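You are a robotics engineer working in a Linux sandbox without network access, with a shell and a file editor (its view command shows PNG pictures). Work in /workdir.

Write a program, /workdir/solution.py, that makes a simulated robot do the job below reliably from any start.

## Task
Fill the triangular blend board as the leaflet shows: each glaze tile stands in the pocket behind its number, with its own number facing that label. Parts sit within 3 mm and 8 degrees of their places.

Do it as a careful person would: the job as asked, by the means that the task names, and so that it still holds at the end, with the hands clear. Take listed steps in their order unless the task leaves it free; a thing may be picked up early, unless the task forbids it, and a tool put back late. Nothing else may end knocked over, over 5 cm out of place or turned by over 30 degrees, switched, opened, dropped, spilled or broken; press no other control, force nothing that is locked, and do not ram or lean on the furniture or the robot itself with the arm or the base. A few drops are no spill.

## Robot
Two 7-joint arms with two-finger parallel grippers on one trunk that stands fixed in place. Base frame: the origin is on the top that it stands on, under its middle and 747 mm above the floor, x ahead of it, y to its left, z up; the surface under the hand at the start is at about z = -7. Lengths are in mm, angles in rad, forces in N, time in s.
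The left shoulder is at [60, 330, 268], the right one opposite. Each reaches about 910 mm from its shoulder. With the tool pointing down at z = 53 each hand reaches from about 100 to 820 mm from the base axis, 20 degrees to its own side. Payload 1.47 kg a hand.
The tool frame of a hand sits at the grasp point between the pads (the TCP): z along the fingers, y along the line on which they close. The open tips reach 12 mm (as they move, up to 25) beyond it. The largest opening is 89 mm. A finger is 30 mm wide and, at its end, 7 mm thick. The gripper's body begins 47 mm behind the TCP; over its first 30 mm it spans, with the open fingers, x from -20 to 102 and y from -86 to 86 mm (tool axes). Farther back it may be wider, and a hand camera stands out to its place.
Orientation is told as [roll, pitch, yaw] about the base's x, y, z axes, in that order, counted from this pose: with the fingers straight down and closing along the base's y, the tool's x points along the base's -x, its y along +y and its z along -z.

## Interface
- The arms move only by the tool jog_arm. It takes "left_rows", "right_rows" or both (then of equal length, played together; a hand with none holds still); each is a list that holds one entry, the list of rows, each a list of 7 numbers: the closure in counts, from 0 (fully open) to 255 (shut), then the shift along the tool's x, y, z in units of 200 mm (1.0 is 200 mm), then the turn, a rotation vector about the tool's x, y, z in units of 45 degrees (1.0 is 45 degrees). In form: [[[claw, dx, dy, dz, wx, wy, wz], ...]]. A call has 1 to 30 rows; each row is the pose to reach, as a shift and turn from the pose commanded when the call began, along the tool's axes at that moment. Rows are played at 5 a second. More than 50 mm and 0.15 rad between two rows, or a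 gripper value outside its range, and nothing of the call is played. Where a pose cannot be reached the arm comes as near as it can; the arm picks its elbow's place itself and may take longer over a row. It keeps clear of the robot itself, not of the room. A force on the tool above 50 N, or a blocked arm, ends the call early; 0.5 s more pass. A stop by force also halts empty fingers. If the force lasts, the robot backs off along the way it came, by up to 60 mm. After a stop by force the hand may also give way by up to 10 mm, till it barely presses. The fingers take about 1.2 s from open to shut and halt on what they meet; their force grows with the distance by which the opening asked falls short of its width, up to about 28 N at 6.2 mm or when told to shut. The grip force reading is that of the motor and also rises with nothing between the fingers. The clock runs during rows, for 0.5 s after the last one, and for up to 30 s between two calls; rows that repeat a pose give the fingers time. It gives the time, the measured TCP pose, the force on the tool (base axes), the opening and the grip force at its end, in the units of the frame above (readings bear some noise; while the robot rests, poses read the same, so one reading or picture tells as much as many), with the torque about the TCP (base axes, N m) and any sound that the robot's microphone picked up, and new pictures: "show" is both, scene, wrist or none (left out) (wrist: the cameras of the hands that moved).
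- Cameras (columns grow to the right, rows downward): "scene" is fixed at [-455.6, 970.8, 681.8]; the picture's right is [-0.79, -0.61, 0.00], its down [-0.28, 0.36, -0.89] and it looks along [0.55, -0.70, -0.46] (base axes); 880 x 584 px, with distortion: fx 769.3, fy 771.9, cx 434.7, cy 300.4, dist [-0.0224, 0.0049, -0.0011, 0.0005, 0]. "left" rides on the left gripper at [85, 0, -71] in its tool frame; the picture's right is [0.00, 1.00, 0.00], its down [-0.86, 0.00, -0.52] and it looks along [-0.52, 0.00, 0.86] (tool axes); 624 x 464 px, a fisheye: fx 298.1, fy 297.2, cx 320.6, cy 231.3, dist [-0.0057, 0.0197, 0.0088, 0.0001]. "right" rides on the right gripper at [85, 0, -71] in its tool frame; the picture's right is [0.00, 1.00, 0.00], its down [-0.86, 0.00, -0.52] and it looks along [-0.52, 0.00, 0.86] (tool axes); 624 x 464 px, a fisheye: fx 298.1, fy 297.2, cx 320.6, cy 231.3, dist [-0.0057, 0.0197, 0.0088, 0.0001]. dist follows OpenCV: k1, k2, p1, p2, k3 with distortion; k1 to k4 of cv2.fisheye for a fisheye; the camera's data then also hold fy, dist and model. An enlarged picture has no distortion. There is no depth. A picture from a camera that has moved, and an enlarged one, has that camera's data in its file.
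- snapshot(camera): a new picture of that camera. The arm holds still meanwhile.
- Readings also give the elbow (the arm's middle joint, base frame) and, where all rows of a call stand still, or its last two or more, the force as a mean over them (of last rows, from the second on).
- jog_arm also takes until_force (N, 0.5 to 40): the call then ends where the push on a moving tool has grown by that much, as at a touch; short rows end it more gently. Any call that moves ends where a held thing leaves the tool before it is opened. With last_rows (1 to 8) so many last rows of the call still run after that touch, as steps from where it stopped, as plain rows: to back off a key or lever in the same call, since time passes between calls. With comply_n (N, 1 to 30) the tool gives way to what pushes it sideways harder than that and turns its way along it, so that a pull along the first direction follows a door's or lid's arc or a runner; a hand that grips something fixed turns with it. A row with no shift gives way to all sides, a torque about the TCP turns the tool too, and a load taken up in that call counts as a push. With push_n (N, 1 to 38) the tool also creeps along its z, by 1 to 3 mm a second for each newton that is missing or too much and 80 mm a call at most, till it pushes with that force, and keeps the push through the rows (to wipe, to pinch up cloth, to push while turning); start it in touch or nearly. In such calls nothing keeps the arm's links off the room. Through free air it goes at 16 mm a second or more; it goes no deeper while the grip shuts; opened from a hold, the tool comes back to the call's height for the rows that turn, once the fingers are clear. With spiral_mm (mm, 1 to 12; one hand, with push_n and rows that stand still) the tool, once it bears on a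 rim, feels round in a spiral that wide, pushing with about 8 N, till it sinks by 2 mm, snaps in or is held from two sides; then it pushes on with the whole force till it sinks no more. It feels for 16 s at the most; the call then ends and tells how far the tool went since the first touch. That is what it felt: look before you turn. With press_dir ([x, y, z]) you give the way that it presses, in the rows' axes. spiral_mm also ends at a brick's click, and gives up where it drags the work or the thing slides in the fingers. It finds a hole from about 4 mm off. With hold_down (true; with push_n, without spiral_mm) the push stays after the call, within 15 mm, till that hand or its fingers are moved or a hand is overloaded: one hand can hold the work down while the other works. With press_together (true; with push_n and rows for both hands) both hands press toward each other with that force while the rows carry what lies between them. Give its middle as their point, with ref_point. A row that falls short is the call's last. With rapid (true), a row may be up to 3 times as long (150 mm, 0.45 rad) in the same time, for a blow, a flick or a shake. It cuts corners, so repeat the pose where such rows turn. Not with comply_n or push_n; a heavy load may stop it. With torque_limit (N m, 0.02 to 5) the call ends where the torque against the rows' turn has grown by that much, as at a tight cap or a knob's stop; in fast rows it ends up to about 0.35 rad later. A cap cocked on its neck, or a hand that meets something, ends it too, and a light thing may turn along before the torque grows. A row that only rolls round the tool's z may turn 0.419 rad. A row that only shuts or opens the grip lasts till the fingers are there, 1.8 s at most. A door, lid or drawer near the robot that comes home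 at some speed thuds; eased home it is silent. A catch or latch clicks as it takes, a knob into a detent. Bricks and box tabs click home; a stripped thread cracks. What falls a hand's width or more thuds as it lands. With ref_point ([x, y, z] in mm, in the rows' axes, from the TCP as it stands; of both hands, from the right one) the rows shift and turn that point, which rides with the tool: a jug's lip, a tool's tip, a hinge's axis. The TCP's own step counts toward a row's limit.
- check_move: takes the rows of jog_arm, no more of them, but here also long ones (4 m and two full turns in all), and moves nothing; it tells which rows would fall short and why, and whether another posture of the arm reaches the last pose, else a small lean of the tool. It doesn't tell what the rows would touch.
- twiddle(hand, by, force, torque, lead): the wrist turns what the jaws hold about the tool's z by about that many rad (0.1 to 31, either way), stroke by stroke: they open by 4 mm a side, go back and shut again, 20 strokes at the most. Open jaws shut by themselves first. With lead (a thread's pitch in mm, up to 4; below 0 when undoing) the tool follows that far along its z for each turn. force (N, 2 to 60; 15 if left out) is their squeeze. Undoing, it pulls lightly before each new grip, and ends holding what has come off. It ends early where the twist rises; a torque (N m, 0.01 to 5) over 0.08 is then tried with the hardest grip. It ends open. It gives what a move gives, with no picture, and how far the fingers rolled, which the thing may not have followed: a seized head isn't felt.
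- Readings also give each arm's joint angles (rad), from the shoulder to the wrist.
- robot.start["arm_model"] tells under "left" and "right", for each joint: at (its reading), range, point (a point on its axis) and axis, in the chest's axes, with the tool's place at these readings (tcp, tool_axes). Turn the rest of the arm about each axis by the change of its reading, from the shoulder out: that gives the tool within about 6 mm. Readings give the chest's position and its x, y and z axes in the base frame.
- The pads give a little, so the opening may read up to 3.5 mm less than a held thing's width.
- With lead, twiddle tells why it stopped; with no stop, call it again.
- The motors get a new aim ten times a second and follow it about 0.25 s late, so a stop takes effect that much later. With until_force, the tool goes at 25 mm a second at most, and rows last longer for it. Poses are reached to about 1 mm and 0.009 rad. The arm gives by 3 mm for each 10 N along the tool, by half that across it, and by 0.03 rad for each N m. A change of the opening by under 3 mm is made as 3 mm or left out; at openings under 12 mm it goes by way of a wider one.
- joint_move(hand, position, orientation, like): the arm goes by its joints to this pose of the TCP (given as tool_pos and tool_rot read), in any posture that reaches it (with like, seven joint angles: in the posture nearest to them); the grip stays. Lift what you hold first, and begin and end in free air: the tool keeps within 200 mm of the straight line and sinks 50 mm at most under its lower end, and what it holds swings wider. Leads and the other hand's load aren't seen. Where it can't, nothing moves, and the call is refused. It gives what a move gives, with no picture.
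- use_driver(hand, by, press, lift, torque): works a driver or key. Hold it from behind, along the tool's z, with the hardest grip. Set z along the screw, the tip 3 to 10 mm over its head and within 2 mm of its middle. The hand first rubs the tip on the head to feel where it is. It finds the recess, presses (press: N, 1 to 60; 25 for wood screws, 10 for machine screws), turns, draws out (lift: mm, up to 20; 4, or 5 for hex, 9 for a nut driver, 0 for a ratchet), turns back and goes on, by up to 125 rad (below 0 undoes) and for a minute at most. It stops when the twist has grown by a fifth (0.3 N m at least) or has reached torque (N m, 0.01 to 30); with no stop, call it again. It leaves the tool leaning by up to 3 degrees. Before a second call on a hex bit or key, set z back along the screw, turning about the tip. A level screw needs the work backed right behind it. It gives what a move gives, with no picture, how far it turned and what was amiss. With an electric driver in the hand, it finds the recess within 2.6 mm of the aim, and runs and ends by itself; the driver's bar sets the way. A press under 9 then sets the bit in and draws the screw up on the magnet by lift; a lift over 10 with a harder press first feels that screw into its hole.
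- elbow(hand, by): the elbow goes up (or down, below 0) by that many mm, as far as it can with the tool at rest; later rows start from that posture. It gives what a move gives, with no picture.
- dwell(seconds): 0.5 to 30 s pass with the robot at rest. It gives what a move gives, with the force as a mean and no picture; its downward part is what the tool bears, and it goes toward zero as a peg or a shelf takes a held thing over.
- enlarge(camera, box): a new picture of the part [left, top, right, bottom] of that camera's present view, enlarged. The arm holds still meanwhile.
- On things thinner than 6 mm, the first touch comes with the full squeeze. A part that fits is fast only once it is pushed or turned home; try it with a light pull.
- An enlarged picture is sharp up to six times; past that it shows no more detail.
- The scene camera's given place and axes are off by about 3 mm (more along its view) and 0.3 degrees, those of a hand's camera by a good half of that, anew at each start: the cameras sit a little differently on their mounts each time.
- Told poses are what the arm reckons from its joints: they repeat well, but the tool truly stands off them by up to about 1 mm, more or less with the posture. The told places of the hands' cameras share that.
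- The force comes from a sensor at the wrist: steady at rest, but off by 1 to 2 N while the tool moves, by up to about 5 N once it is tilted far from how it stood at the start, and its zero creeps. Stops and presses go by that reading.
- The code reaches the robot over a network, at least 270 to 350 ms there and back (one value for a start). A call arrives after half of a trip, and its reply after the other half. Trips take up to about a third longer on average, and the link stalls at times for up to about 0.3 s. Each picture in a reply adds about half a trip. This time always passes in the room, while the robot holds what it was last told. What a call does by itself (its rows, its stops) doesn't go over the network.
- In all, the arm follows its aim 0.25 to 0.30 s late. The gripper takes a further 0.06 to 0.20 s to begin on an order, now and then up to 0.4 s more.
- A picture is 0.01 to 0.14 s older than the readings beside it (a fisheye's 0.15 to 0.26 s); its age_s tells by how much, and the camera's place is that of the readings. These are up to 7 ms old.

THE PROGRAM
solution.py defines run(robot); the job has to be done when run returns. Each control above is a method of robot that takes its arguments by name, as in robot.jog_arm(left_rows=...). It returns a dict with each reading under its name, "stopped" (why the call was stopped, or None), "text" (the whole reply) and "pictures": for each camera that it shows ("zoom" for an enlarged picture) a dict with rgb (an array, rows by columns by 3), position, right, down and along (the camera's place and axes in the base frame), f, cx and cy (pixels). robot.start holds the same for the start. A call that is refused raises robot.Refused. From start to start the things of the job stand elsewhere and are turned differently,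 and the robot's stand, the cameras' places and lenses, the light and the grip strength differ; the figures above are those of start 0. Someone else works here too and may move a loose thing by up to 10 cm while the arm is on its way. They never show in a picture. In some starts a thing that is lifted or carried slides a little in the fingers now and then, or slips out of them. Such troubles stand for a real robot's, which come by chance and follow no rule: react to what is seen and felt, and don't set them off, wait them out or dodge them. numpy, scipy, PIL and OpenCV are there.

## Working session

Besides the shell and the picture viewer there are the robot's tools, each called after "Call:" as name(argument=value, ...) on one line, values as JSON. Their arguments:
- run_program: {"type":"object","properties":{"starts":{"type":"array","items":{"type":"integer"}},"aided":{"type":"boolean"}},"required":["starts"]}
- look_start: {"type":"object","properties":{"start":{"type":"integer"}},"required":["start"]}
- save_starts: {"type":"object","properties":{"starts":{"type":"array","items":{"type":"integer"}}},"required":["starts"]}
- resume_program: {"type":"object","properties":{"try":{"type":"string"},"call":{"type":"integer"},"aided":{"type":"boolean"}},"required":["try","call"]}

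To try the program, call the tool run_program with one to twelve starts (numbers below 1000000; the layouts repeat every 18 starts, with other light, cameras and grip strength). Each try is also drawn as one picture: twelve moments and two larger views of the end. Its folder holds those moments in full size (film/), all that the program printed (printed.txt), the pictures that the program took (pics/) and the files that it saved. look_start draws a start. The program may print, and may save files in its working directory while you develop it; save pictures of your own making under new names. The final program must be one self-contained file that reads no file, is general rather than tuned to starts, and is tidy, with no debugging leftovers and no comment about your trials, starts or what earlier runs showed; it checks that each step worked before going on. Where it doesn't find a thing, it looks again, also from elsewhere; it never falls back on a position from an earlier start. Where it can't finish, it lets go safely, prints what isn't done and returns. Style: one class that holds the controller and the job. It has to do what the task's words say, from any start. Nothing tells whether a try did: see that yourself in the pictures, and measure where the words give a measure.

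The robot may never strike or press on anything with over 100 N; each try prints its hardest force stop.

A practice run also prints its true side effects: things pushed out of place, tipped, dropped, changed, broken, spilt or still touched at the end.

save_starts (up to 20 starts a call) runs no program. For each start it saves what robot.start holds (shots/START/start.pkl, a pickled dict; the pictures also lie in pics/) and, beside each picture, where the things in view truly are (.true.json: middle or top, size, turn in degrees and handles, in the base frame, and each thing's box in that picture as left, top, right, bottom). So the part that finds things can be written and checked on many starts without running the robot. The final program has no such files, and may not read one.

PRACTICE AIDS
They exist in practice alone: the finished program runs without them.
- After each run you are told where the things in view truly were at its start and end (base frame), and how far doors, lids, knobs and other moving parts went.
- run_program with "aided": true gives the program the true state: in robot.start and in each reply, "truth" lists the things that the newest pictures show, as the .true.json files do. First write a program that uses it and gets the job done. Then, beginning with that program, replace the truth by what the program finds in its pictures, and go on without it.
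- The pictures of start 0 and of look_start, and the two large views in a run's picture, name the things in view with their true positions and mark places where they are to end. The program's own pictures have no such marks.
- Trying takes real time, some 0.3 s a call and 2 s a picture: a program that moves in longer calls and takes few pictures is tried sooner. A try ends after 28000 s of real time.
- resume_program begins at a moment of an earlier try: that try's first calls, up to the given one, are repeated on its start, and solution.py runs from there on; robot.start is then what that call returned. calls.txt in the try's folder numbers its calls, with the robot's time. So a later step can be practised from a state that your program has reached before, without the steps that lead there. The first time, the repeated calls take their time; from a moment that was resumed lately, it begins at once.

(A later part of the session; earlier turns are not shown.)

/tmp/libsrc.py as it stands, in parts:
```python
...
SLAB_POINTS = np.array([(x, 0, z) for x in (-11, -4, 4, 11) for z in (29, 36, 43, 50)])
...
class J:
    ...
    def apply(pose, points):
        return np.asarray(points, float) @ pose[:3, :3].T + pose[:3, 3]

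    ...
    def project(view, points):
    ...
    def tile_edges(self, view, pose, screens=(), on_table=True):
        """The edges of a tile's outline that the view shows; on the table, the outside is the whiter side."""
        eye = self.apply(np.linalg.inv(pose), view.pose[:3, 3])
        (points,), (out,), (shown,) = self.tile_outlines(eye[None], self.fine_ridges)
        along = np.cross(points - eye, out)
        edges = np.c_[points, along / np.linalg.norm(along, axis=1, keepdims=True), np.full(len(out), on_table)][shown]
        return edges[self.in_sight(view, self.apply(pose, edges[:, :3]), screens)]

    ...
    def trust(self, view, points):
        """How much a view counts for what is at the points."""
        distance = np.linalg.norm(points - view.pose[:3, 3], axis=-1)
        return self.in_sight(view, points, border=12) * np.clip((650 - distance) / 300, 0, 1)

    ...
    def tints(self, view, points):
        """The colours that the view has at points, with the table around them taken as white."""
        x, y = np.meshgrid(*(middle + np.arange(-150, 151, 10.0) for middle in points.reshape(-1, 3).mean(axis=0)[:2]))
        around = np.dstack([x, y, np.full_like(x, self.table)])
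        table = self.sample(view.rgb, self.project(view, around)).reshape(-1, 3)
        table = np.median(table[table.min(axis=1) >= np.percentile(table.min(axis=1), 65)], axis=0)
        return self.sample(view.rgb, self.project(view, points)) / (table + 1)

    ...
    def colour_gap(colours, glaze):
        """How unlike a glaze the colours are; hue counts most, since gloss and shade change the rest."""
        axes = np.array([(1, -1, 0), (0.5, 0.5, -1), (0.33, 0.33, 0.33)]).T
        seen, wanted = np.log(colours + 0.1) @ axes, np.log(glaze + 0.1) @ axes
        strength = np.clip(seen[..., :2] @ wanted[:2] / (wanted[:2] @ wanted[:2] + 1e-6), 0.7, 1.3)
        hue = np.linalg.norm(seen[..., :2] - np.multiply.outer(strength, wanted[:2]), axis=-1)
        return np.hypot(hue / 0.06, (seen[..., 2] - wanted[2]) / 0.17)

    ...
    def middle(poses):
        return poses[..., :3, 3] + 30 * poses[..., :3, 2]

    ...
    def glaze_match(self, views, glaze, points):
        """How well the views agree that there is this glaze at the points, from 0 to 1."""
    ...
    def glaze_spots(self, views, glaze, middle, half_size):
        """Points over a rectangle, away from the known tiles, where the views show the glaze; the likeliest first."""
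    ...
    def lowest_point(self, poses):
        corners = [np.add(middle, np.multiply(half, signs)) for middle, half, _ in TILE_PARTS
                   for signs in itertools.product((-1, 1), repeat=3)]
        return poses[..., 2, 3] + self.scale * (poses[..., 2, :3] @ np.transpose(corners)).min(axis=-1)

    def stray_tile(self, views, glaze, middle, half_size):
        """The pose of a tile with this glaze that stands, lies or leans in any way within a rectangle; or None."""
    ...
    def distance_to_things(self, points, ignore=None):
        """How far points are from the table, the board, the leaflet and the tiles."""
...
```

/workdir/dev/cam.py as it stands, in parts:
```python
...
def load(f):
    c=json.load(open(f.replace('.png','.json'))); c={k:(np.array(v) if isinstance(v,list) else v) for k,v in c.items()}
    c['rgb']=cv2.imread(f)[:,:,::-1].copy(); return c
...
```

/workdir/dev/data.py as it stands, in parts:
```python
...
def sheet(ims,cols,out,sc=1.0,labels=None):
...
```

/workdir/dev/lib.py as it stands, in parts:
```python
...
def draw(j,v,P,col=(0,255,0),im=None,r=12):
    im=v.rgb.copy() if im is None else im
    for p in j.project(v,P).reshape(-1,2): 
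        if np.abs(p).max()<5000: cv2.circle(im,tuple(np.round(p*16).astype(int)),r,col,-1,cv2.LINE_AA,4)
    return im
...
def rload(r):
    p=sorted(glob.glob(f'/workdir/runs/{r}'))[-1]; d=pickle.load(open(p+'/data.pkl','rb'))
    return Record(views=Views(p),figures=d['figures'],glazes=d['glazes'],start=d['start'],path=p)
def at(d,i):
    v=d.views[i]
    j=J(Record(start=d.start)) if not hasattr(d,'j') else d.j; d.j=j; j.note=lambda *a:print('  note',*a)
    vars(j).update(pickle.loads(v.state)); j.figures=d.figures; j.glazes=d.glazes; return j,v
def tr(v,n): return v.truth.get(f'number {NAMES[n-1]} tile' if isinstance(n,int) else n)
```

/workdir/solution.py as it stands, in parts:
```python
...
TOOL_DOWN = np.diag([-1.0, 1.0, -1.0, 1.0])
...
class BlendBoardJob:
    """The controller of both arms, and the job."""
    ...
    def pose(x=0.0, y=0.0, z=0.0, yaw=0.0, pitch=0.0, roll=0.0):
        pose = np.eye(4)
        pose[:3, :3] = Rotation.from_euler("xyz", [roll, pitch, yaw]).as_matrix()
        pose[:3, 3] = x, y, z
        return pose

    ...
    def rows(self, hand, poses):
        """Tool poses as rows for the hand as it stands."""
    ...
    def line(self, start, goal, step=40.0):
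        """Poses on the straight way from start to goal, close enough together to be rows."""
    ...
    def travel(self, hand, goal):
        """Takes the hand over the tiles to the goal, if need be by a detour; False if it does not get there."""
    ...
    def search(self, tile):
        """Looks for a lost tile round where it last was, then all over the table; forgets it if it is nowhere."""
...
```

```bash
cd /workdir && cat > dev/lg.sh <<'EOF'
#!/bin/bash
# lg.sh run from_call to_call [width]
awk -v a=$2 -v b=$3 '{n=substr($1,2)+0; if(n>=a&&n<=b) print}' runs/$1/log.txt | sed -E 's/would fall short: row [0-9, ]+//; s/; (no clear|another|it does).*//' | cut -c1-${4:-170}
EOF
chmod +x dev/lg.sh; dev/lg.sh 013_start5 60 134; dev/lg.sh 013_start5 151 170; echo; grep -n "plan 12" runs/013_start21/log.txt | head -4
```

```text
[66 t120]   view 15 study_board right
[70 t132]   view 16 study_board right
[74 t141]   view 17 study_board right
[74 t141] calibrated 6 12 [349.4   62.76  28.4 ] 1.0 -0.19 15 0.83
[82 t167]   view 18 inspect left
[82 t167] read 0.95 None [0.3 0.3] 
[86 t176]   view 19 inspect left
[86 t176] read 1.0 1 [0.85 0.62] 
[86 t176] plan 1 1 True left 1 -1 -0.15 [276.17 281.09  -0.19] 1.0
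[91 t182]   view 20 pick left
[91 t182] pregrasp 0.93 [-0.14 -0.15 -0.01]
[94 t188] grasp 12.0 [-0.1, -0.3, 0.5] [ 0.37  0.43 -0.21]
[99 t195]   view 21 aim left
[99 t195] aim 0.6 [ 0. -0.  0.] [0.31 0.05 0.  ] TRUE [ 0.3 -0.  -4.1] 1
[101 t198]   view 22 aim left
[101 t198] aim 1.0 [-0.27 -0.22 -3.53] [-0.13  0.1   0.  ] TRUE [ 0.1 -0.3 -3.8] 2
[103 t202] down [0.19 0.59 0.7 ]
[107 t205]   view 23 leave_seated left
[107 t205] DOUBT 0.3
[110 t211]   view 24 views_around left
[114 t222]   view 25 views_around left
[117 t226]   view 26 views_around left
[120 t231]   view 27 views_around left
[120 t231] verify 0.0 [0.27 0.49 0.  ] TRUE [1.4, 0.3, -0.1, 0, 0]
[123 t237]   view 28 inspect left
[123 t237] read 0.89 None [0.23 0.19] 
[124 t237] SHORT left hand (row 4: the arm would meet the other arm; short by 2.0 mm and 0.052 rad
[125 t237] SHORT left hand (row 2: the arm would meet the other arm; short by 21.0 mm and 0.0 rad
[126 t237] SHORT left hand (row 2: the arm would meet the other arm; short by 39.0 mm and 0.0 rad
[126 t237] detour left [ 208.46 -258.54  137.83]
[127 t237] SHORT left hand (row 2: the arm would meet the other arm; short by 37.0 mm and 0.0 rad
[128 t237] SHORT left hand (row 2: the arm would meet the other arm; short by 22.0 mm and 0.0 rad
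[129 t237] SHORT left hand (row 2: the arm would meet the other arm; short by 22.0 mm and 0.0 rad
[129 t237] detour left [ 208.46 -258.54  137.83]
[130 t237] SHORT left hand (row 2: the arm would meet the other arm; short by 37.0 mm and 0.0 rad
[131 t237] SHORT left hand (row 2: the arm would meet the other arm; short by 22.0 mm and 0.0 rad
[132 t237] SHORT left hand (row 2: the arm would meet the other arm; short by 22.0 mm and 0.0 rad
[133 t237] SHORT left hand (row 4: the arm would meet the other arm; short by 1.0 mm and 0.14 rad
[134 t237] SHORT left hand (row 2: the arm would meet the other arm; short by 21.0 mm and 0.0 rad
[160 t274]   view 29 inspect right
[160 t274] read 1.0 2 [0.99 0.76] 
[160 t274] plan 2 2 True left 1 -1 0.0 [ 186.13 -259.5    -0.19] 1.0
[165 t281] REFUSED joint_move it found no way there; nothing moved
[165 t281] END cpu 14.52 seated 1 BAD {2: [338.2, -236.7, -22.1, 161, 0], 3: [-231.0, -32.5, -22.1, 18, 0], 4: [238.1, -254.7, -22.1, 34, 0], 5: [-355.0, -5.8, -21.1, 0, 

196:[462 t807] plan 12 12 True left 1 1 -0.6 [101.41 418.28  -6.66] 1.0
208:[475 t818] plan 12 12 False left 1 1 -0.75 [101.41 418.28  -6.66] 1.0 [150.   -30.    -6.66]
220:[486 t829] plan 12 12 False left 1 1 -0.9 [101.41 418.28  -6.66] 1.0 [150.   -30.    -6.66]
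232:[497 t840] plan 12 12 False left 0 -1 -0.6 [101.41 418.28  -6.66] 1.0 [150.    60.    -6.66]
```

```bash
cd /workdir && sed -n 118,166p runs/013_start5/calls.txt | cut -c1-200 | grep -v check_move; dev/lg.sh 013_start21 450 545 200 | grep -v "  view"
```

```text
119 230.9 s jog_arm
120 231.2 s enlarge
122 237.3 s jog_arm
123 237.6 s enlarge
152 249.0 s jog_arm
154 255.2 s jog_arm
155 261.3 s jog_arm
156 265.2 s joint_move
157 269.1 s joint_move
159 274.0 s jog_arm
160 274.3 s enlarge
162 276.1 s jog_arm
164 280.9 s jog_arm
[453 t788] verify 0.9 [ 0.02 -0.22  0.  ] TRUE [0.0, -0.4, 0.1, 1, 0]
[462 t807] read 1.0 12 [0.98 0.85] 
[462 t807] plan 12 12 True left 1 1 -0.6 [101.41 418.28  -6.66] 1.0
[463 t807] SHORT left hand (row 21: the arm would meet the robot's body; short by 5.0 mm and 0.035 rad
[464 t807] SHORT left hand (row 23: the arm would meet the robot's body; short by 16.0 mm and 0.0 rad
[465 t807] SHORT left hand (row 25: the arm would meet the robot's body; short by 14.0 mm and 0.0 rad
[465 t807] detour left [105.39 420.43  94.12]
[469 t813] SHORT left hand (row 15: the arm would meet the robot's body; short by 4.0 mm and 0.017 rad
[470 t813] SHORT left hand (row 16: the arm would meet the robot's body; short by 15.0 mm and 0.0 rad
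[471 t813] SHORT left hand (row 18: the arm would meet the robot's body; short by 39.0 mm and 0.0 rad
[471 t813] detour left [105.39 420.43  94.12]
[473 t818] SHORT left hand (row 5: the arm would meet the robot's body; short by 20.0 mm and 0.0 rad
[474 t818] SHORT left hand (row 6: the arm would meet the robot's body; short by 23.0 mm and 0.0 rad
[475 t818] SHORT left hand (row 5: the arm would meet the robot's body; short by 7.0 mm and 0.0 rad
[475 t818] plan 12 12 False left 1 1 -0.75 [101.41 418.28  -6.66] 1.0 [150.   -30.    -6.66]
[476 t818] SHORT left hand (row 6: the arm would meet the robot's body; short by 14.0 mm and 0.017 rad
[477 t818] SHORT left hand (row 6: the arm would meet the robot's body; short by 22.0 mm and 0.0 rad
[478 t818] SHORT left hand (row 6: the arm would meet the robot's body; short by 6.0 mm and 0.0 rad
[478 t818] detour left [106.21 420.87  93.37]
[480 t825] SHORT left hand (row 16: the arm would meet the robot's body; short by 6.0 mm and 0.017 rad
[481 t825] SHORT left hand (row 17: the arm would meet the robot's body; short by 13.0 mm and 0.0 rad
[482 t825] SHORT left hand (row 19: the arm would meet the robot's body; short by 40.0 mm and 0.0 rad
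[482 t825] detour left [106.21 420.87  93.37]
[484 t829] SHORT left hand (row 5: the arm would meet the robot's body; short by 9.0 mm and 0.0 rad
[485 t829] SHORT left hand (row 6: the arm would meet the robot's body; short by 19.0 mm and 0.0 rad
[486 t829] SHORT left hand (row 6: the arm would meet the robot's body; short by 39.0 mm and 0.0 rad
[486 t829] plan 12 12 False left 1 1 -0.9 [101.41 418.28  -6.66] 1.0 [150.   -30.    -6.66]
[487 t829] SHORT left hand (row 6: the arm would meet the robot's body; short by 10.0 mm and 0.017 rad
[488 t829] SHORT left hand (row 6: the arm would meet the robot's body; short by 10.0 mm and 0.0 rad
[489 t829] SHORT left hand (row 7: the arm would meet the robot's body; short by 9.0 mm and 0.0 rad
[489 t829] detour left [106.93 421.26  92.49]
[491 t835] SHORT left hand (row 17: the arm would meet the robot's body; short by 8.0 mm and 0.035 rad
[492 t835] SHORT left hand (row 19: the arm would meet the robot's body; short by 10.0 mm and 0.0 rad
[493 t835] SHORT left hand (row 20: the arm would meet the robot's body; short by 10.0 mm and 0.0 rad
[493 t835] detour left [106.93 421.26  92.49]
[495 t840] SHORT left hand (row 5: the arm would meet the robot's body; short by 10.0 mm and 0.0 rad
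[496 t840] SHORT left hand (row 6: the arm would meet the robot's body; short by 12.0 mm and 0.0 rad
[497 t840] SHORT left hand (row 6: the arm would meet the robot's body; short by 10.0 mm and 0.0 rad
[497 t840] plan 12 12 False left 0 -1 -0.6 [101.41 418.28  -6.66] 1.0 [150.    60.    -6.66]
[498 t840] SHORT left hand (row 21: the arm would meet the robot's body; short by 3.0 mm and 0.017 rad
[499 t840] SHORT left hand (row 23: the arm would meet the robot's body; short by 16.0 mm and 0.0 rad
[500 t840] SHORT left hand (row 24: the arm would meet the robot's body; short by 5.0 mm and 0.0 rad
[500 t840] detour left [ 99.27 422.25  94.12]
[502 t846] SHORT left hand (row 18: the arm would meet the robot's body; short by 18.0 mm and 0.0 rad
[503 t846] SHORT left hand (row 18: the arm would meet the robot's body; short by 15.0 mm and 0.0 rad
[504 t846] SHORT left hand (row 19: the arm would meet the robot's body; short by 4.0 mm and 0.0 rad
[504 t846] detour left [ 99.27 422.25  94.12]
[506 t850] SHORT left hand (row 5: the arm would meet the robot's body; short by 15.0 mm and 0.0 rad
[507 t850] SHORT left hand (row 6: the arm would meet the robot's body; short by 19.0 mm and 0.0 rad
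[508 t850] SHORT left hand (row 5: the arm would meet the robot's body; short by 4.0 mm and 0.0 rad
[508 t850] plan 12 12 False left 0 -1 -0.75 [101.41 418.28  -6.66] 1.0 [150.   -30.    -6.66]
[509 t850] SHORT left hand (row 6: the arm would meet the robot's body; short by 14.0 mm and 0.017 rad
[510 t850] SHORT left hand (row 6: the arm would meet the robot's body; short by 9.0 mm and 0.0 rad
[511 t850] SHORT left hand (row 7: the arm would meet the robot's body; short by 4.0 mm and 0.0 rad
[511 t850] detour left [ 98.82 423.08  93.37]
[513 t857] SHORT left hand (row 18: the arm would meet the robot's body; short by 4.0 mm and 0.017 rad
[514 t857] SHORT left hand (row 20: the arm would meet the robot's body; short by 15.0 mm and 0.0 rad
[515 t857] SHORT left hand (row 20: the arm would meet the robot's body; short by 6.0 mm and 0.0 rad
[515 t857] detour left [ 98.82 423.08  93.37]
[517 t861] SHORT left hand (row 5: the arm would meet the robot's body; short by 14.0 mm and 0.0 rad
[518 t861] SHORT left hand (row 6: the arm would meet the robot's body; short by 19.0 mm and 0.0 rad
[519 t861] SHORT left hand (row 6: the arm would meet the robot's body; short by 5.0 mm and 0.0 rad
[519 t861] plan 12 12 False left 1 -1 0.6 [101.41 418.28  -6.66] 1.0 [150.    60.    -6.66]
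[520 t861] SHORT left hand (row 19: the arm would meet the robot's body; short by 4.0 mm and 0.017 rad
[521 t861] SHORT left hand (row 21: the arm would meet the robot's body; short by 19.0 mm and 0.0 rad
[522 t861] SHORT left hand (row 23: the arm would meet the robot's body; short by 5.0 mm and 0.0 rad
[522 t861] detour left [105.39 420.43  94.12]
[524 t867] SHORT left hand (row 19: the arm would meet the robot's body; short by 9.0 mm and 0.035 rad
[525 t867] SHORT left hand (row 21: the arm would meet the robot's body; short by 22.0 mm and 0.0 rad
[526 t867] SHORT left hand (row 23: the arm would meet the robot's body; short by 10.0 mm and 0.0 rad
[526 t867] detour left [105.39 420.43  94.12]
[528 t870] SHORT left hand (row 5: the arm would meet the robot's body; short by 14.0 mm and 0.0 rad
[529 t870] SHORT left hand (row 6: the arm would meet the robot's body; short by 19.0 mm and 0.0 rad
[530 t870] SHORT left hand (row 5: the arm would meet the robot's body; short by 4.0 mm and 0.0 rad
[530 t870] plan 12 12 False left 0 -1 -0.9 [101.41 418.28  -6.66] 1.0 [150.   -30.    -6.66]
[531 t870] SHORT left hand (row 21: the arm would meet the robot's body; short by 3.0 mm and 0.017 rad
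[532 t870] SHORT left hand (row 23: the arm would meet the robot's body; short by 12.0 mm and 0.0 rad
[533 t870] SHORT left hand (row 25: the arm would meet the robot's body; short by 19.0 mm and 0.0 rad
[533 t870] detour left [ 98.44 423.79  92.49]
[535 t876] SHORT left hand (row 20: the arm would meet the robot's body; short by 3.0 mm and 0.017 rad
[536 t876] SHORT left hand (row 22: the arm would meet the robot's body; short by 13.0 mm and 0.0 rad
[537 t876] SHORT left hand (row 23: the arm would meet the robot's body; short by 17.0 mm and 0.0 rad
[537 t876] detour left [ 98.44 423.79  92.49]
[539 t880] SHORT left hand (row 5: the arm would meet the robot's body; short by 9.0 mm and 0.0 rad
[540 t880] SHORT left hand (row 6: the arm would meet the robot's body; short by 10.0 mm and 0.0 rad
[541 t880] SHORT left hand (row 6: the arm would meet the robot's body; short by 16.0 mm and 0.0 rad
[541 t880] plan 12 12 False left 0 1 0.75 [101.41 418.28  -6.66] 1.0 [150.    60.    -6.66]
[542 t880] SHORT left hand (row 28: the arm would meet the robot's body; short by 4.0 mm and 0.017 rad
[543 t880] SHORT left hand (row 28: the arm would meet the robot's body; short by 22.0 mm and 0.0 rad
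[544 t880] SHORT left hand (row 28: the arm would meet the robot's body; short by 4.0 mm and 0.0 rad
[544 t880] detour left [ 98.82 423.08  93.37]
```

```bash
cd /workdir && ls runs/013_start5 runs/013_start5/film
```

```text
runs/013_start5:
calls.txt
data.pkl
film
film.png
log.txt
pics
printed.txt
solution.py
v

runs/013_start5/film:
00_0s.png
01_20s.png
02_41s.png
03_54s.png
04_76s.png
05_95s.png
06_116s.png
07_148s.png
08_176s.png
09_198s.png
10_237s.png
11_281s.png
```

```bash
cd /workdir && python3 -c "
import cv2,numpy as np
a=cv2.imread('runs/013_start5/film/10_237s.png');b=cv2.imread('runs/013_start5/film/11_281s.png');print(a.shape)
cv2.imwrite('/tmp/a.png',np.hstack([a,b]))"
```

```text
(400, 640, 3)
```

View /tmp/a.png

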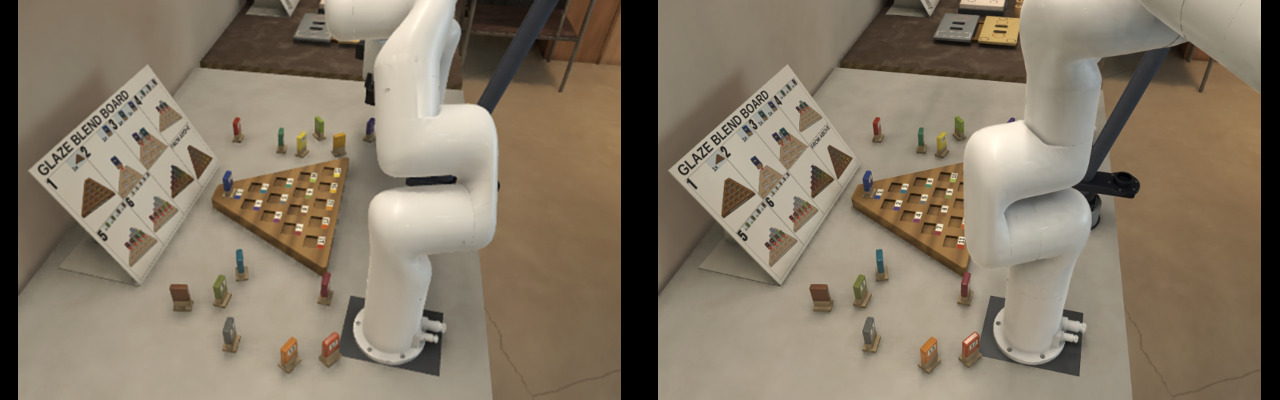

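```bash
cd /workdir && cat dev/build.py && cat > dev/exp2.py <<'EOF'


def run(robot):
    import re
    j = BlendBoardJob(robot); j.note = lambda *a: print(*a); hand = 'left'; j.working = hand; j.table = -6.7
    arm = j.arms[hand]
    def P(bearing, r, z, lean, spin):
        x, y = arm.shoulder[:2] + r * np.array([np.cos(bearing), np.sin(bearing)])
        return j.pose(x, y, z, bearing, lean) @ j.pose(yaw=spin) @ TOOL_DOWN
    print(arm.shoulder, arm.limits.tolist())
    for bearing, spin in ((1.13, 0), (1.13, 1.57), (0.0, 0), (-0.6, 0)):
        for lean in (0.35, 0.6, 0.9):
            j.opening[hand] = 30
            g = P(bearing, 230, 200, lean, spin)
            if not j.travel(hand, g): print('no travel', bearing, spin, lean); continue
            out = []
            for z in (40, 60, 95, 140):
                path = j.line(g, P(bearing, 200, z, lean, spin), 60) + [P(bearing, r, z, lean, spin) for r in np.linspace(185, 65, 25)]
                t = robot.check_move(**j.rows(hand, path))['text']
                m = re.search(r'\(row (\d+): ([^;]*); short by ([\d.]+) mm and ([\d.]+)', t)
                if m: out.append(f"z{z}: r{np.hypot(*(path[int(m[1]) - 1][:2, 3] - arm.shoulder[:2])):.0f}+{m[3]} {m[4]} {m[2][-12:]}")
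                else: out.append(f'z{z} ok')
            print(bearing, spin, lean, np.round(j.readings['left_joint angles'], 1), *out, sep=' | ')
EOF
python3 dev/build.py dev/exp2.py; tail -3 solution.py | cut -c1-80
```

```text
import glob,os,sys,re
parts=sorted(glob.glob('/workdir/src/*.py'))
head=''.join(open(f).read() for f in parts if os.path.basename(f)<'05')
body=''.join(open(f).read() for f in parts if '05'<=os.path.basename(f)<'90')
src=head+'\n\nclass BlendBoardJob:\n'+body.rstrip()+'\n'
if len(sys.argv)>1 and sys.argv[1]=='final':
    src=re.sub(r'^ *self\.(note\(|dbg = ).*\n( +.*  #~\n)*','',src,flags=re.M)+'\n\ndef run(robot):\n    BlendBoardJob(robot).run()\n'
else:
    src+=open('/workdir/dev/wrap.py').read()+''.join(open(f).read() for f in sys.argv[1:])
open('/workdir/solution.py','w').write(src); compile(src,'solution.py','exec'); print(len(src.split('\n')),'lines')
1471 lines
                if m: out.append(f"z{z}: r{np.hypot(*(path[int(m[1]) - 1][:2, 3]
                else: out.append(f'z{z} ok')
            print(bearing, spin, lean, np.round(j.readings['left_joint angles'],
```

Call:
resume_program(try="013_start21", call=462)

```text
start 21: the program crashed; ended at 807 s after 0 calls; force stops 0; side effects: none; picture: runs/014_start21/film.png
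truly, at the start (base frame, mm): number one tile middle [385.0, 306.0, 22.0], turned -77.0 degrees; number two tile middle [350.0, -300.0, 21.0], turned -103.0 degrees; number three tile middle [320.0, 279.0, 22.0], turned -94.0 degrees; number four tile middle [161.0, -178.0, 22.0], turned -71.0 degrees; number five tile middle [165.0, 410.0, 22.0], turned 139.0 degrees; number six tile middle [410.0, -133.0, 22.0], turned -82.0 degrees; number seven tile middle [135.0, 239.0, 22.0], turned -69.0 degrees; number eight tile middle [445.0, 329.0, 21.0], turned -101.0 degrees; number nine tile middle [300.0, 360.0, 21.0], turned -91.0 degrees; number ten tile middle [477.0, -179.0, 21.0], turned -98.0 degrees; number eleven tile middle [430.0, -200.0, 22.0], turned -107.0 degrees; number twelve tile middle [101.0, 419.0, 22.0], turned -152.0 degrees; number thirteen tile middle [456.0, 442.0, 22.0], turned -102.0 degrees; number fourteen tile middle [212.0, -289.0, 22.0], turned -42.0 degrees; number fifteen tile middle [338.0, -152.0, 22.0], turned -112.0 degrees; leaflet middle [640.0, -12.0, 122.0], turned -87.0 degrees
truly, at the end (base frame, mm): number one tile middle [477.0, 68.0, 45.0], turned -89.0 degrees; number two tile middle [423.0, 98.0, 45.0], turned -88.0 degrees; number three tile middle [423.0, 36.0, 45.0], turned -89.0 degrees; number four tile middle [368.0, 127.0, 45.0], turned -89.0 degrees; number five tile middle [370.0, 66.0, 45.0], turned -89.0 degrees; number six tile middle [371.0, 5.0, 45.0], turned -89.0 degrees; number seven tile middle [314.0, 156.0, 45.0], turned -88.0 degrees; number eight tile middle [316.0, 95.0, 45.0], turned -88.0 degrees; number nine tile middle [316.0, 34.0, 44.0], turned -89.0 degrees; number ten tile middle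 [318.0, -26.0, 44.0], turned -89.0 degrees; number eleven tile middle [260.0, 186.0, 45.0], turned -88.0 degrees; number twelve tile middle [101.0, 419.0, 22.0], turned -152.0 degrees; number thirteen tile middle [456.0, 442.0, 22.0], turned -102.0 degrees; number fourteen tile middle [212.0, -289.0, 22.0], turned -42.0 degrees; number fifteen tile middle [338.0, -152.0, 22.0], turned -112.0 degrees
Traceback (most recent call last):
  File "solution.py", line 1452, in run
    j = BlendBoardJob(robot); j.note = lambda *a: print(*a); hand = 'left'; j.working = hand; j.table = -6.7
  File "solution.py", line 73, in __init__
    self.lenses = {hand: self.as_view(hand, robot.start["pictures"][hand]) for hand in HANDS}
                                            ~~~~~~~~~~~~~~~~~~~~~~~^^^^^^
KeyError: 'left'
```

```bash
cd /workdir && cat > dev/res.py <<'EOF'


def resumed(robot, folder, cls=BlendBoardJob):
    first = pickle.load(open(f'/workdir/runs/{folder}/data.pkl', 'rb'))
    j = cls(Record(start=first['start'])); j.robot = robot; j.readings = robot.start; j.figures = first['figures']; j.glazes = first['glazes']
    return j
EOF
sed -i "s/j = BlendBoardJob(robot);/j = resumed(robot, '013_start21');/" dev/exp2.py; python3 dev/build.py dev/res.py dev/exp2.py
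```

```text
1477 lines
```

Call:
resume_program(try="013_start21", call=462)

```text
start 21: the program ran to its end; ended at 873 s after 74 calls; force stops 0; side effects: none; picture: runs/015_start21/film.png
truly, at the start (base frame, mm): number one tile middle [385.0, 306.0, 22.0], turned -77.0 degrees; number two tile middle [350.0, -300.0, 21.0], turned -103.0 degrees; number three tile middle [320.0, 279.0, 22.0], turned -94.0 degrees; number four tile middle [161.0, -178.0, 22.0], turned -71.0 degrees; number five tile middle [165.0, 410.0, 22.0], turned 139.0 degrees; number six tile middle [410.0, -133.0, 22.0], turned -82.0 degrees; number seven tile middle [135.0, 239.0, 22.0], turned -69.0 degrees; number eight tile middle [445.0, 329.0, 21.0], turned -101.0 degrees; number nine tile middle [300.0, 360.0, 21.0], turned -91.0 degrees; number ten tile middle [477.0, -179.0, 21.0], turned -98.0 degrees; number eleven tile middle [430.0, -200.0, 22.0], turned -107.0 degrees; number twelve tile middle [101.0, 419.0, 22.0], turned -152.0 degrees; number thirteen tile middle [456.0, 442.0, 22.0], turned -102.0 degrees; number fourteen tile middle [212.0, -289.0, 22.0], turned -42.0 degrees; number fifteen tile middle [338.0, -152.0, 22.0], turned -112.0 degrees; leaflet middle [640.0, -12.0, 122.0], turned -87.0 degrees
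truly, at the end (base frame, mm): number one tile middle [477.0, 68.0, 45.0], turned -89.0 degrees; number two tile middle [423.0, 98.0, 45.0], turned -88.0 degrees; number three tile middle [423.0, 36.0, 45.0], turned -89.0 degrees; number four tile middle [368.0, 127.0, 45.0], turned -89.0 degrees; number five tile middle [370.0, 66.0, 45.0], turned -89.0 degrees; number six tile middle [371.0, 5.0, 45.0], turned -89.0 degrees; number seven tile middle [314.0, 156.0, 45.0], turned -88.0 degrees; number eight tile middle [316.0, 95.0, 45.0], turned -88.0 degrees; number nine tile middle [316.0, 34.0, 44.0], turned -89.0 degrees; number ten tile middle [318.0, -26.0, 44.0], turned -89.0 degrees; number eleven tile middle [260.0, 186.0, 45.0], turned -88.0 degrees; number twelve tile middle [101.0, 419.0, 22.0], turned -152.0 degrees; number thirteen tile middle [456.0, 442.0, 22.0], turned -102.0 degrees; number fourteen tile middle [212.0, -289.0, 22.0], turned -42.0 degrees; number fifteen tile middle [338.0, -152.0, 22.0], turned -112.0 degrees; blend board middle [366.0, 66.0, 6.0], turned -89.0 degrees
[ 60.  330.1 268.1] [[-3.05433, 3.05433], [-2.02458, 2.05949], [-3.05433, 3.05433], [-0.05236, 3.15905], [-3.05433, 3.05433], [-1.65806, 3.10669], [-3.05433, 3.05433]]
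1.13 | 0 | 0.35 | [-1.3 -0.5  0.2  2.6  0.1  1.4  3.1] | z40: r135+7.0 0.0 robot's body | z60: r135+4.0 0.0 robot's body | z95: r135+3.0 0.0 robot's body | z140: r135+4.0 0.0 robot's body
1.13 | 0 | 0.6 | [-1.5 -0.3  0.3  2.4  0.1  1.6  3.1] | z40: r110+4.0 0.0 robot's body | z60: r100+7.0 0.0 robot's body | z95: r105+4.0 0.0 robot's body | z140: r110+4.0 0.0 robot's body
1.13 | 0 | 0.9 | [-2.9 -0.2  1.7  2.2  0.1  1.8  3. ] | z40: r100+3.0 0.0 robot's body | z60: r100+3.0 0.0 robot's body | z95: r120+5.0 0.0 robot's body | z140: r130+4.0 0.0 robot's body
1.13 | 1.57 | 0.35 | [-1.2 -0.5  0.1  2.6  0.   1.4 -1.6] | z40: r110+5.0 0.0 robot's body | z60: r110+6.0 0.0 robot's body | z95: r110+6.0 0.0 robot's body | z140: r110+4.0 0.0 robot's body
1.13 | 1.57 | 0.6 | [-1.2 -0.3  0.   2.4  0.   1.6 -1.6] | z40: r100+7.0 0.0 robot's body | z60: r100+7.0 0.0 robot's body | z95: r100+7.0 0.0 robot's body | z140: r100+4.0 0.0 robot's body
1.13 | 1.57 | 0.9 | [-1.2  0.   0.   2.2 -0.   1.8 -1.6] | z40: r105+3.0 0.0 robot's body | z60: r100+7.0 0.0 robot's body | z95: r95+8.0 0.0 robot's body | z140: r95+8.0 0.0 robot's body
0.0 | 0 | 0.35 | [-1.3 -1.2  1.   2.5  0.6  1.8  2.3] | z40: r145+5.0 0.0 robot's body | z60: r135+8.0 0.0 robot's body | z95: r135+5.0 0.0 robot's body | z140: r135+4.0 0.0 robot's body
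0.0 | 0 | 0.6 | [-1.5 -1.   1.2  2.3  0.5  1.9  2.4] | z40: r115+3.0 0.0 robot's body | z60: r105+5.0 0.0 robot's body | z95: r105+4.0 0.0 robot's body | z140: r110+4.0 0.0 robot's body
0.0 | 0 | 0.9 | [-1.7 -0.9  1.5  2.2  0.4  2.   2.4] | z40: r105+6.0 0.0 robot's body | z60: r105+6.0 0.0 robot's body | z95: r115+5.0 0.0 robot's body | z140: r130+4.0 0.0 robot's body
-0.6 | 0 | 0.35 | [-0.8 -1.2  1.   2.5  0.7  1.8  2.3] | z40: r135+8.0 0.0 robot's body | z60: r135+3.0 0.0 robot's body | z95: r130+5.0 0.0 robot's body | z140: r135+4.0 0.0 robot's body
-0.6 | 0 | 0.6 | [-0.9 -1.1  1.2  2.3  0.5  1.9  2.3] | z40: r110+4.0 0.0 robot's body | z60: r105+5.0 0.0 robot's body | z95: r105+4.0 0.0 robot's body | z140: r110+5.0 0.0 robot's body
-0.6 | 0 | 0.9 | [-1.1 -1.   1.4  2.2  0.4  2.   2.3] | z40: r105+4.0 0.0 robot's body | z60: r105+4.0 0.0 robot's body | z95: r125+4.0 0.0 robot's body | z140: r130+4.0 0.0 robot's body
```

```bash
cd /workdir && for s in 16; do n=$(grep -m1 -E "DROPPED|SEARCH" runs/013_start$s/log.txt | sed -E 's/\[([0-9]+).*/\1/'); echo == $s $n; dev/lg.sh 013_start$s $((n-25)) $((n+150)) 190 | grep -v "  view"; done
```

```text
== 16 222
[201 t356] aim 0.97 [ 0.34  0.29 -1.63] [-0.79  0.82  0.  ] TRUE [ 0.9  0.2 -4.7] 1
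[203 t359] aim 0.9 [-0.04  0.22 -1.23] [0.11 0.2  0.  ] TRUE [ 0.2 -0.5 -4.6] 1
[205 t363] down [-0.31 -0.4   1.71]
[209 t366] verify 0.98 [0.18 0.   0.  ] TRUE [0.0, 0.2, 0.2, 1, 0]
[213 t377] read 0.96 6 [0.98 0.86] 
[213 t377] plan 6 6 True left 1 -1 0.0 [454.93 128.46   2.12] 1.0
[217 t381] pregrasp 0.86 [-0.04  0.22  0.01]
[220 t388] grasp 12.7 [-1.4, 0.3, 0.3] [-0.66  0.43  0.29]
[222 t388] STOP jog_arm stopped in row 3 (left hand): the held thing left the tool; the commanded pose is now the measured one [455.3, 128.9, 166.4]
[222 t389] DROPPED [455.3 128.9 166.4]
[222 t389] SEARCH [455.64 129.29 110.83]
[236 t416] stray [] TRUE [465.0, 62.0, 17.0] 91
[290 t509] stray [] TRUE [465.0, 62.0, 17.0] 91
[307 t550] stray [([350.0, 110.0, 61.0], 0.8)] TRUE [465.0, 62.0, 17.0] 91
[307 t550] plan 6 None False left 1 -1 0.0 [301.68  -8.01   2.16] 1.0 [270.     0.     2.12]
[312 t576] pregrasp 0.89 [ 0.88 -0.69 -0.01]
[315 t582] grasp 12.7 [-0.1, 0.4, -0.2] [0.49 0.07 0.17]
[323 t592] plan 6 None False left 1 -1 0.0 [270.     0.     2.12] 1.0 [270.     0.     2.12]
[328 t605] MOVED t15 [301.0, -9.0, 32.0] -80.0 -> [271.0, 0.0, 32.0] -90.0 tilt 0
[328 t605] pregrasp 0.9 [ 0.26  0.52 -0.01]
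[331 t612] grasp 12.7 [-0.8, 0.0, -0.1] [ 0.34 -0.27  0.  ]
[339 t621] plan 6 None False left 1 -1 0.0 [270.     0.     2.12] 1.0 [270.     0.     2.12]
[344 t636] pregrasp 0.84 [-0.27  0.42 -0.02]
[347 t642] grasp 12.7 [-1.1, 0.4, 0.0] [0.12 0.04 0.11]
[355 t652] plan 6 None False left 1 -1 0.0 [270.     0.     2.12] 1.0 [270.     0.     2.12]
[360 t665] pregrasp 0.86 [ 1.03  0.13 -0.01]
[363 t672] grasp 12.7 [-0.9, 0.0, -0.1] [ 0.22  0.33 -0.1 ]
[371 t681] plan 6 None False left 1 -1 0.0 [270.     0.     2.12] 1.0 [270.     0.     2.12]
```

```bash
cd /workdir && dev/lg.sh 013_start16 222 240 | grep view | tr '\n' ' '; cat dev/data.py | head -40; cat > dev/show.py <<'EOF'
from lib import *
d=rload(sys.argv[1]); ims=[]
for i in sys.argv[2].split(','):
    v=d.views[int(i)]; ims.append(cv2.resize(v.rgb,(640,640*v.rgb.shape[0]//v.rgb.shape[1])))
sheet(ims,int(sys.argv[3]) if len(sys.argv)>3 else 2,'/tmp/a.png',float(sys.argv[4]) if len(sys.argv)>4 else .8)
EOF
```

```text
[226 t397]   view 46 views_around left [229 t401]   view 47 views_around left [233 t412]   view 48 views_around left [236 t416]   view 49 views_around left [239 t427]   view 50 survey left import pickle,cv2,numpy as np,glob
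from types import SimpleNamespace as Record
NAMES="one two three four five six seven eight nine ten eleven twelve thirteen fourteen fifteen".split()
SETS={int(f.split('start')[1].split('/')[0]):f for f in sorted(glob.glob('/workdir/runs/00[68]_start*/data.pkl'))}
def load(s):
    d=pickle.load(open(SETS[s] if isinstance(s,int) else s,'rb'))
    V=[]
    for v in d['views']:
        v=dict(v); v['rgb']=cv2.imdecode(v['rgb'],1); V.append(Record(**v))
    T={}
    for k,t in d['truth'].items():
        T[NAMES.index(k.split()[1])+1 if k.startswith('number ') else k]=t
    return Record(views=V,T=T,lenses=d['lenses'],start=d['start'])
def sheet(ims,cols,out,sc=1.0,labels=None):
    ims=[cv2.resize(np.ascontiguousarray(i),None,fx=sc,fy=sc,interpolation=cv2.INTER_AREA if sc<1 else cv2.INTER_CUBIC) if sc!=1 else i for i in ims]
    ims=[np.dstack([i]*3) if i.ndim==2 else i for i in ims]
    h=max(i.shape[0] for i in ims); w=max(i.shape[1] for i in ims); rows=(len(ims)+cols-1)//cols
    M=np.zeros((rows*h,cols*w,3),np.uint8)
    for k,i in enumerate(ims):
        r,c=divmod(k,cols); M[r*h:r*h+i.shape[0],c*w:c*w+i.shape[1]]=np.clip(i,0,255)
        if labels is not None: cv2.putText(M,str(labels[k]),(c*w+3,r*h+12),0,0.42,(255,255,0),1)
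    cv2.imwrite(out,M[:,:,::-1])
```

```bash
cd /workdir/dev && python3 show.py 013_start16 46,47,48,49 2 0.8
```

```text
(no output)
```

View /tmp/a.png

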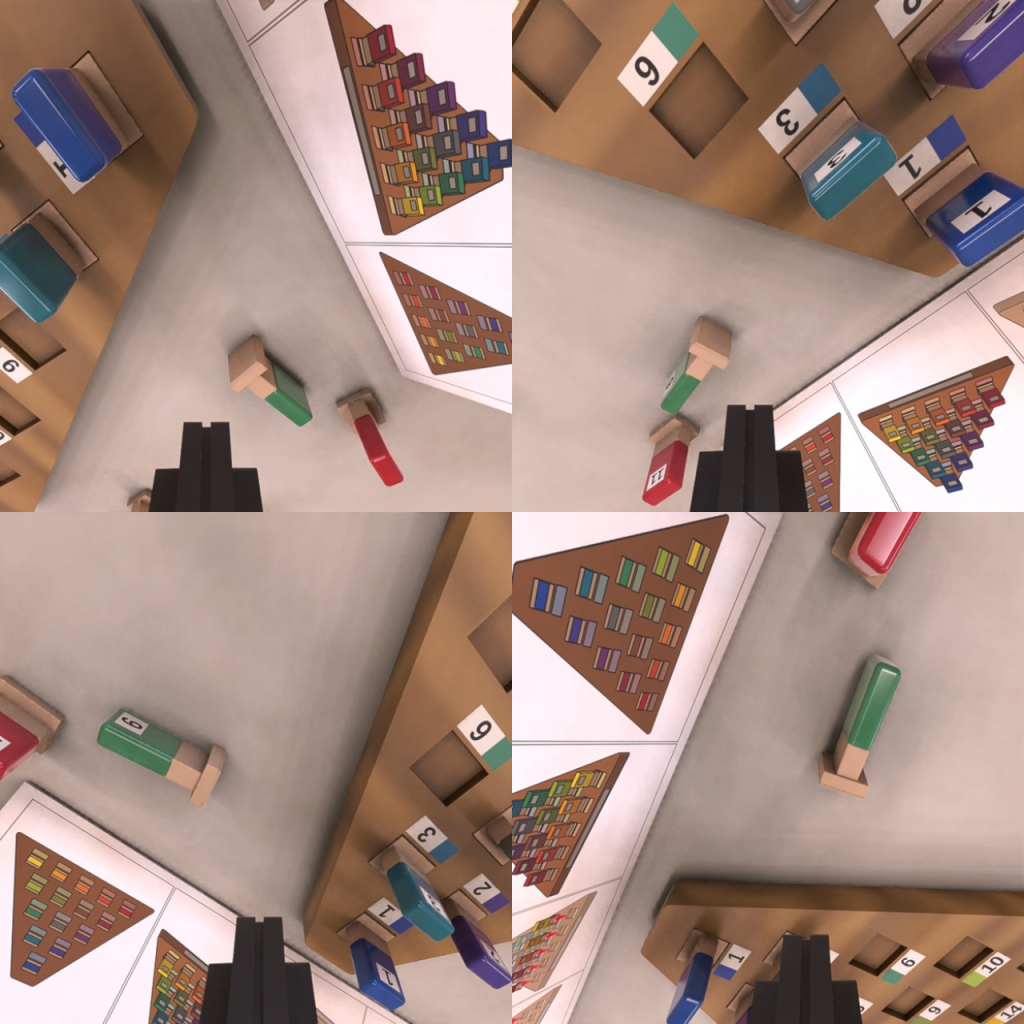

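```bash
cd /workdir/dev && cat > t_stray.py <<'EOF'
from lib import *
d=rload(sys.argv[1]); idx=[int(i) for i in sys.argv[2].split(',')]; n=int(sys.argv[3])
j,v=at(d,idx[-1]); V=[d.views[i] for i in idx]; t=tr(v,n); print(t)
c=np.array(t['centre']); g=j.glazes[n]; print('glaze',g,'table',j.table,'scale',j.scale)
lost=[x for x in j.loose if x.lost]; print([(x.pose[:3,3],x.glaze,x.number) for x in lost])
grid=c+np.stack(np.meshgrid(*[np.arange(-24,25,4.)]*3),-1).reshape(-1,3)
m=j.glaze_match(V,g,grid); b=grid[m.argmax()]; print('best match',m.max(),b)
for w in V: print(j.tints(w,b[None]),j.colour_gap(j.tints(w,b[None]),g),j.trust(w,b[None]))
print(j.glaze_spots(V,g,c[:2],(170,170))[:6])
t0=time.time(); p=j.stray_tile(V,g,c[:2],(170,170)); print(None if p is None else (j.middle(p),p[2,:3]),time.time()-t0)
if isinstance(getattr(j,'dbg',0),list): print([(j.middle(p).round().tolist(),round(s,2)) for p,s in j.dbg])
EOF
python3 t_stray.py 013_start16 46,47,48,49 6
```

```text
{'name': 'number six tile', 'centre': [465.0, 62.0, 17.0], 'size': [34.0, 26.0, 64.0], 'yaw': 104.0, 'tilt': 91, 'foot_top_z': [-1.0, 34.0]}
glaze [0.35 0.58 0.51] table 2.122844548978268 scale 1.0745634846032854
[(array([455.64, 129.29, 110.83]), array([0.35, 0.58, 0.51], dtype=float32), 6)]
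best match 0.8955212205999201 [461.  58.  33.]
[[0.44 0.67 0.53]] [1.72] [1.]
[[0.37 0.67 0.51]] [1.66] [1.]
[[0.38 0.66 0.55]] [0.67] [1.]
[[0.45 0.74 0.64]] [1.19] [1.]
[[470.    47.    26.12]
 [340.   192.    41.12]
 [485.    92.    81.12]
 [445.    87.    81.12]
 [490.   182.     6.12]
 [380.   122.     6.12]]
  note stray []
None 5.975033521652222
[([362.0, 126.0, 17.0], np.float64(0.28)), ([381.0, 137.0, 17.0], np.float64(0.27)), ([383.0, 139.0, 25.0], np.float64(0.18)), ([379.0, 142.0, 22.0], np.float64(0.17)), ([359.0, 126.0, 17.0], np.float64(0.18)), ([358.0, 116.0, 23.0], np.float64(0.14))]
```

```bash
cd /workdir/dev && cat >> t_stray.py <<'EOF'
sp=j.glaze_spots; j.glaze_spots=lambda *a: sp(*a)[:1]
j.stray_tile(V,g,c[:2],(170,170))
for p,s in j.dbg: print(j.middle(p).round(1),p[2,:3],round(s,2),'low',round(j.lowest_point(p)-j.table,1),'things',j.distance_to_things(j.apply(p,j.scale*SLAB_POINTS)).min().round(1))
p=max(j.dbg,key=lambda e:e[1])[0]
ims=[]
for w in V:
    e=j.tile_edges(w,p); im=draw(j,w,j.apply(p,e[:,:3]),(255,255,0),r=24); u=j.project(w,j.middle(p)); ims.append(cv2.getRectSubPix(im,(260,260),tuple(u)))
sheet(ims,4,'/tmp/a.png')
EOF
python3 t_stray.py 013_start16 46,47,48,49 6 | tail -10
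```

```text
[467.1  64.7  18.4] [-0.98  0.2  -0.03] 0.57 low -2.5 things 4.0
[465.4  64.   20.5] [ 0.96  0.28 -0.06] 0.34 low -1.3 things 5.7
[466.6  62.2  20.9] [-0.99  0.04  0.11] 0.43 low -2.1 things 7.2
[470.4  57.6  18.9] [-0.95  0.3  -0.04] 0.35 low -2.6 things 4.5
[468.   65.8  27.7] [-0.89  0.34 -0.32] 0.28 low -1.7 things 7.5
[483.8  35.5  36.4] [-0.73  0.04 -0.68] 0.28 low -0.1 things 9.5
[489.8  37.7  31.4] [-0.66  0.65 -0.38] 0.28 low 1.8 things 12.5
[484.7  29.5  20.8] [-0.95  0.32 -0.08] 0.2 low -1.7 things 5.6
[487.1  50.3  37.1] [-0.74  0.02 -0.68] 0.19 low 0.8 things 10.3
[455.7  53.   36.3] [ 0.65  0.22 -0.72] 0.17 low -1.5 things 9.3
```

View /tmp/a.png

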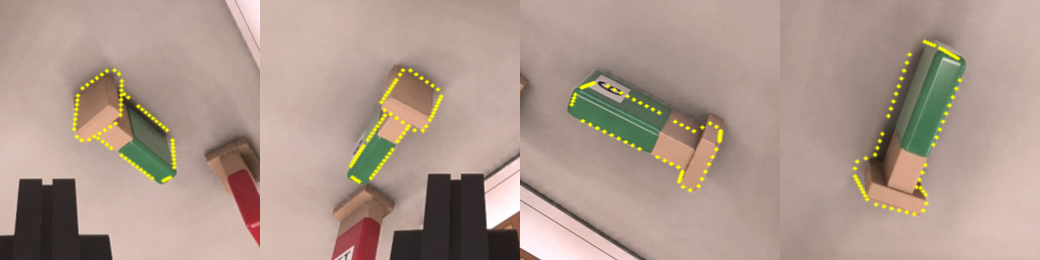

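```bash
cd /workdir && for s in 4 11; do n=$(grep -m1 -E "DROPPED|SEARCH" runs/013_start$s/log.txt | sed -E 's/\[([0-9]+).*/\1/'); echo == $s $n; dev/lg.sh 013_start$s $((n-14)) $((n+130)) 175 | grep -v "  view" | head -32; done
```

```text
== 4 328
[316 t570] read 1.0 10 [0.98 0.82] 
[316 t570] plan 10 10 True left 1 -1 0.0 [207.32 -81.46  -0.02] 1.0
[321 t575] pregrasp 0.8 [ 0.12  0.06 -0.02]
[324 t582] grasp 11.5 [-0.3, 0.7, 0.0] [-0.19 -0.37 -0.6 ]
[328 t584] STOP jog_arm stopped in row 9 (left hand): the held thing left the tool; the commanded pose is now the measured one [336.3, 122.8, 139.1]
[328 t587] DROPPED [336.3 122.8 139.1]
[328 t587] SEARCH [336.16 122.9   89.36]
[341 t612] stray [] TRUE [359.0, 166.0, 41.0] 91
[398 t720] stray [] TRUE [359.0, 166.0, 41.0] 91
[411 t759] stray [] TRUE [359.0, 166.0, 41.0] 91
[424 t800] stray [] TRUE [359.0, 166.0, 41.0] 91
[424 t800] SEARCH [336.35 123.58  21.05]
[437 t838] stray [([370.0, 193.0, 42.0], 0.92)] TRUE [359.0, 166.0, 41.0] 91
[437 t838] plan 10 None False left 1 -1 0.0 [330.9   -1.87   0.05] 1.0 [270.   -30.    -0.02]
[442 t856] pregrasp 0.94 [ 0.95 -0.1   0.01]
[445 t862] grasp 11.5 [-0.2, 0.3, 0.6] [ 0.55 -0.47  0.51]
[453 t874] plan 10 None False right 1 -1 0.0 [388.27 -23.56   0.06] 1.0 [180.   -60.    -0.02]
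== 11 772
[762 t1142] plan 1 1 True left 1 -1 0.0 [150.   -60.    -9.18] 1.0
[767 t1146] pregrasp 0.94 [-3.04  0.19 -0.01]
[770 t1152] grasp 12.0 [-0.5, 0.2, -0.1] [-0.78  0.63  0.34]
[772 t1152] STOP jog_arm stopped in row 3 (left hand): the held thing left the tool; the commanded pose is now the measured one [151.1, -57.5, 142.8]
[772 t1154] DROPPED [151.1 -57.5 142.8]
[772 t1154] SEARCH [150.82 -56.94  90.41]
[776 t1160] SHORT left hand (row 29: joint 1, 7 at its end (1 is at the shoulder); short by 8.0 mm and 0.262 rad
[777 t1160] SHORT left hand (row 28: joint 1, 7 at its end (1 is at the shoulder); short by 3.0 mm and 0.105 rad
[778 t1160] SHORT left hand (row 28: joint 1, 7 at its end (1 is at the shoulder); short by 36.0 mm and 0.157 rad
[778 t1160] detour left [126.73 -34.72 175.59]
[792 t1191] stray [([149.0, -62.0, 20.0], 0.91)] TRUE [150.0, -63.0, 20.0] 0
[795 t1198] read 1.0 1 [0.81 0.64] 
[795 t1198] plan 1 1 True left 1 -1 0.0 [148.96 -62.29  -9.18] 1.0
[799 t1202] pregrasp 0.99 [ 1.21 -0.06 -0.01]
[802 t1208] grasp 12.0 [-0.3, 0.3, -0.4] [0.93 0.79 0.85]
[808 t1215] aim 0.82 [ 0.07 -0.7  -2.22] False TRUE [-0.6  0.8  0.1] 0
[826 t1236] board again [381.91  51.83  19.09]
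[831 t1248] aim 1.0 [-0.02 -1.12  1.38] False TRUE [-1.1  0.6  0.2] 0
[849 t1269] board again [381.71  52.    19.32]
[856 t1286] plan 1 1 True left 1 -1 0.0 [150.   -60.    -9.18] 1.0
[861 t1290] pregrasp 0.97 [-1.09  0.17 -0.01]
[864 t1296] grasp 12.0 [-0.4, 0.3, -0.3] [0.48 0.23 0.25]
[870 t1303] aim 1.0 [-0.05 -0.03  1.85] False TRUE [-0.7  1.8  2.5] 1
[888 t1323] board again [380.83  50.44  17.15]
[893 t1336] aim 0.72 [ 0.16 -1.01 -3.96] False TRUE [-0.6  1.1  1.9] 0
```

```bash
cd /workdir && dev/lg.sh 013_start11 60 125 150; dev/lg.sh 013_start4 328 345 | grep view | tr '\n' ' '; cd dev; python3 show.py 013_start4 $(./lg.sh 2>/dev/null; cd ..; dev/lg.sh 013_start4 329 341 | grep view | awk '{print $4}' | paste -sd,) 4 0.6
```

```text
[66 t121]   view 15 study_board right
[70 t132]   view 16 study_board right
[74 t141]   view 17 study_board right
[74 t141] calibrated 6 4 [381.71  51.9   19.35] 1.0 -9.18 15 0.84
[83 t176]   view 18 inspect left
[83 t176] read 1.0 1 [0.8  0.64] 
[83 t176] plan 1 1 True left 1 -1 0.0 [317.2  266.92  -9.18] 1.0
[88 t182]   view 19 pick left
[88 t182] pregrasp 0.99 [ 1.33  0.12 -0.  ]
[91 t188] grasp 12.0 [0.2, -0.2, 0.0] [ 0.16 -0.32 -0.36]
[96 t193]   view 20 aim left
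[96 t193] aim 1.0 [-0.22 -0.99 -4.44] False TRUE [-0.5 -0.1 -4.9] 0
[99 t199]   view 21 survey left
[102 t202]   view 22 survey left
[105 t205]   view 23 survey left
[108 t208]   view 24 survey left
[111 t211]   view 25 survey left
[114 t214]   view 26 survey left
[114 t214] board again [382.05  51.76  19.66]
[118 t225]   view 27 aim left
[118 t225] aim 0.86 [-0.06 -1.1  -5.47] False TRUE [-1.9 -0.1 -8.4] 2
[121 t230]   view 28 survey left
[124 t233]   view 29 survey left
[331 t593]   view 66 views_around left [335 t604]   view 67 views_around left [338 t608]   view 68 views_around left [341 t612]   view 69 views_around left [344 t629]   view 70 survey left 
```

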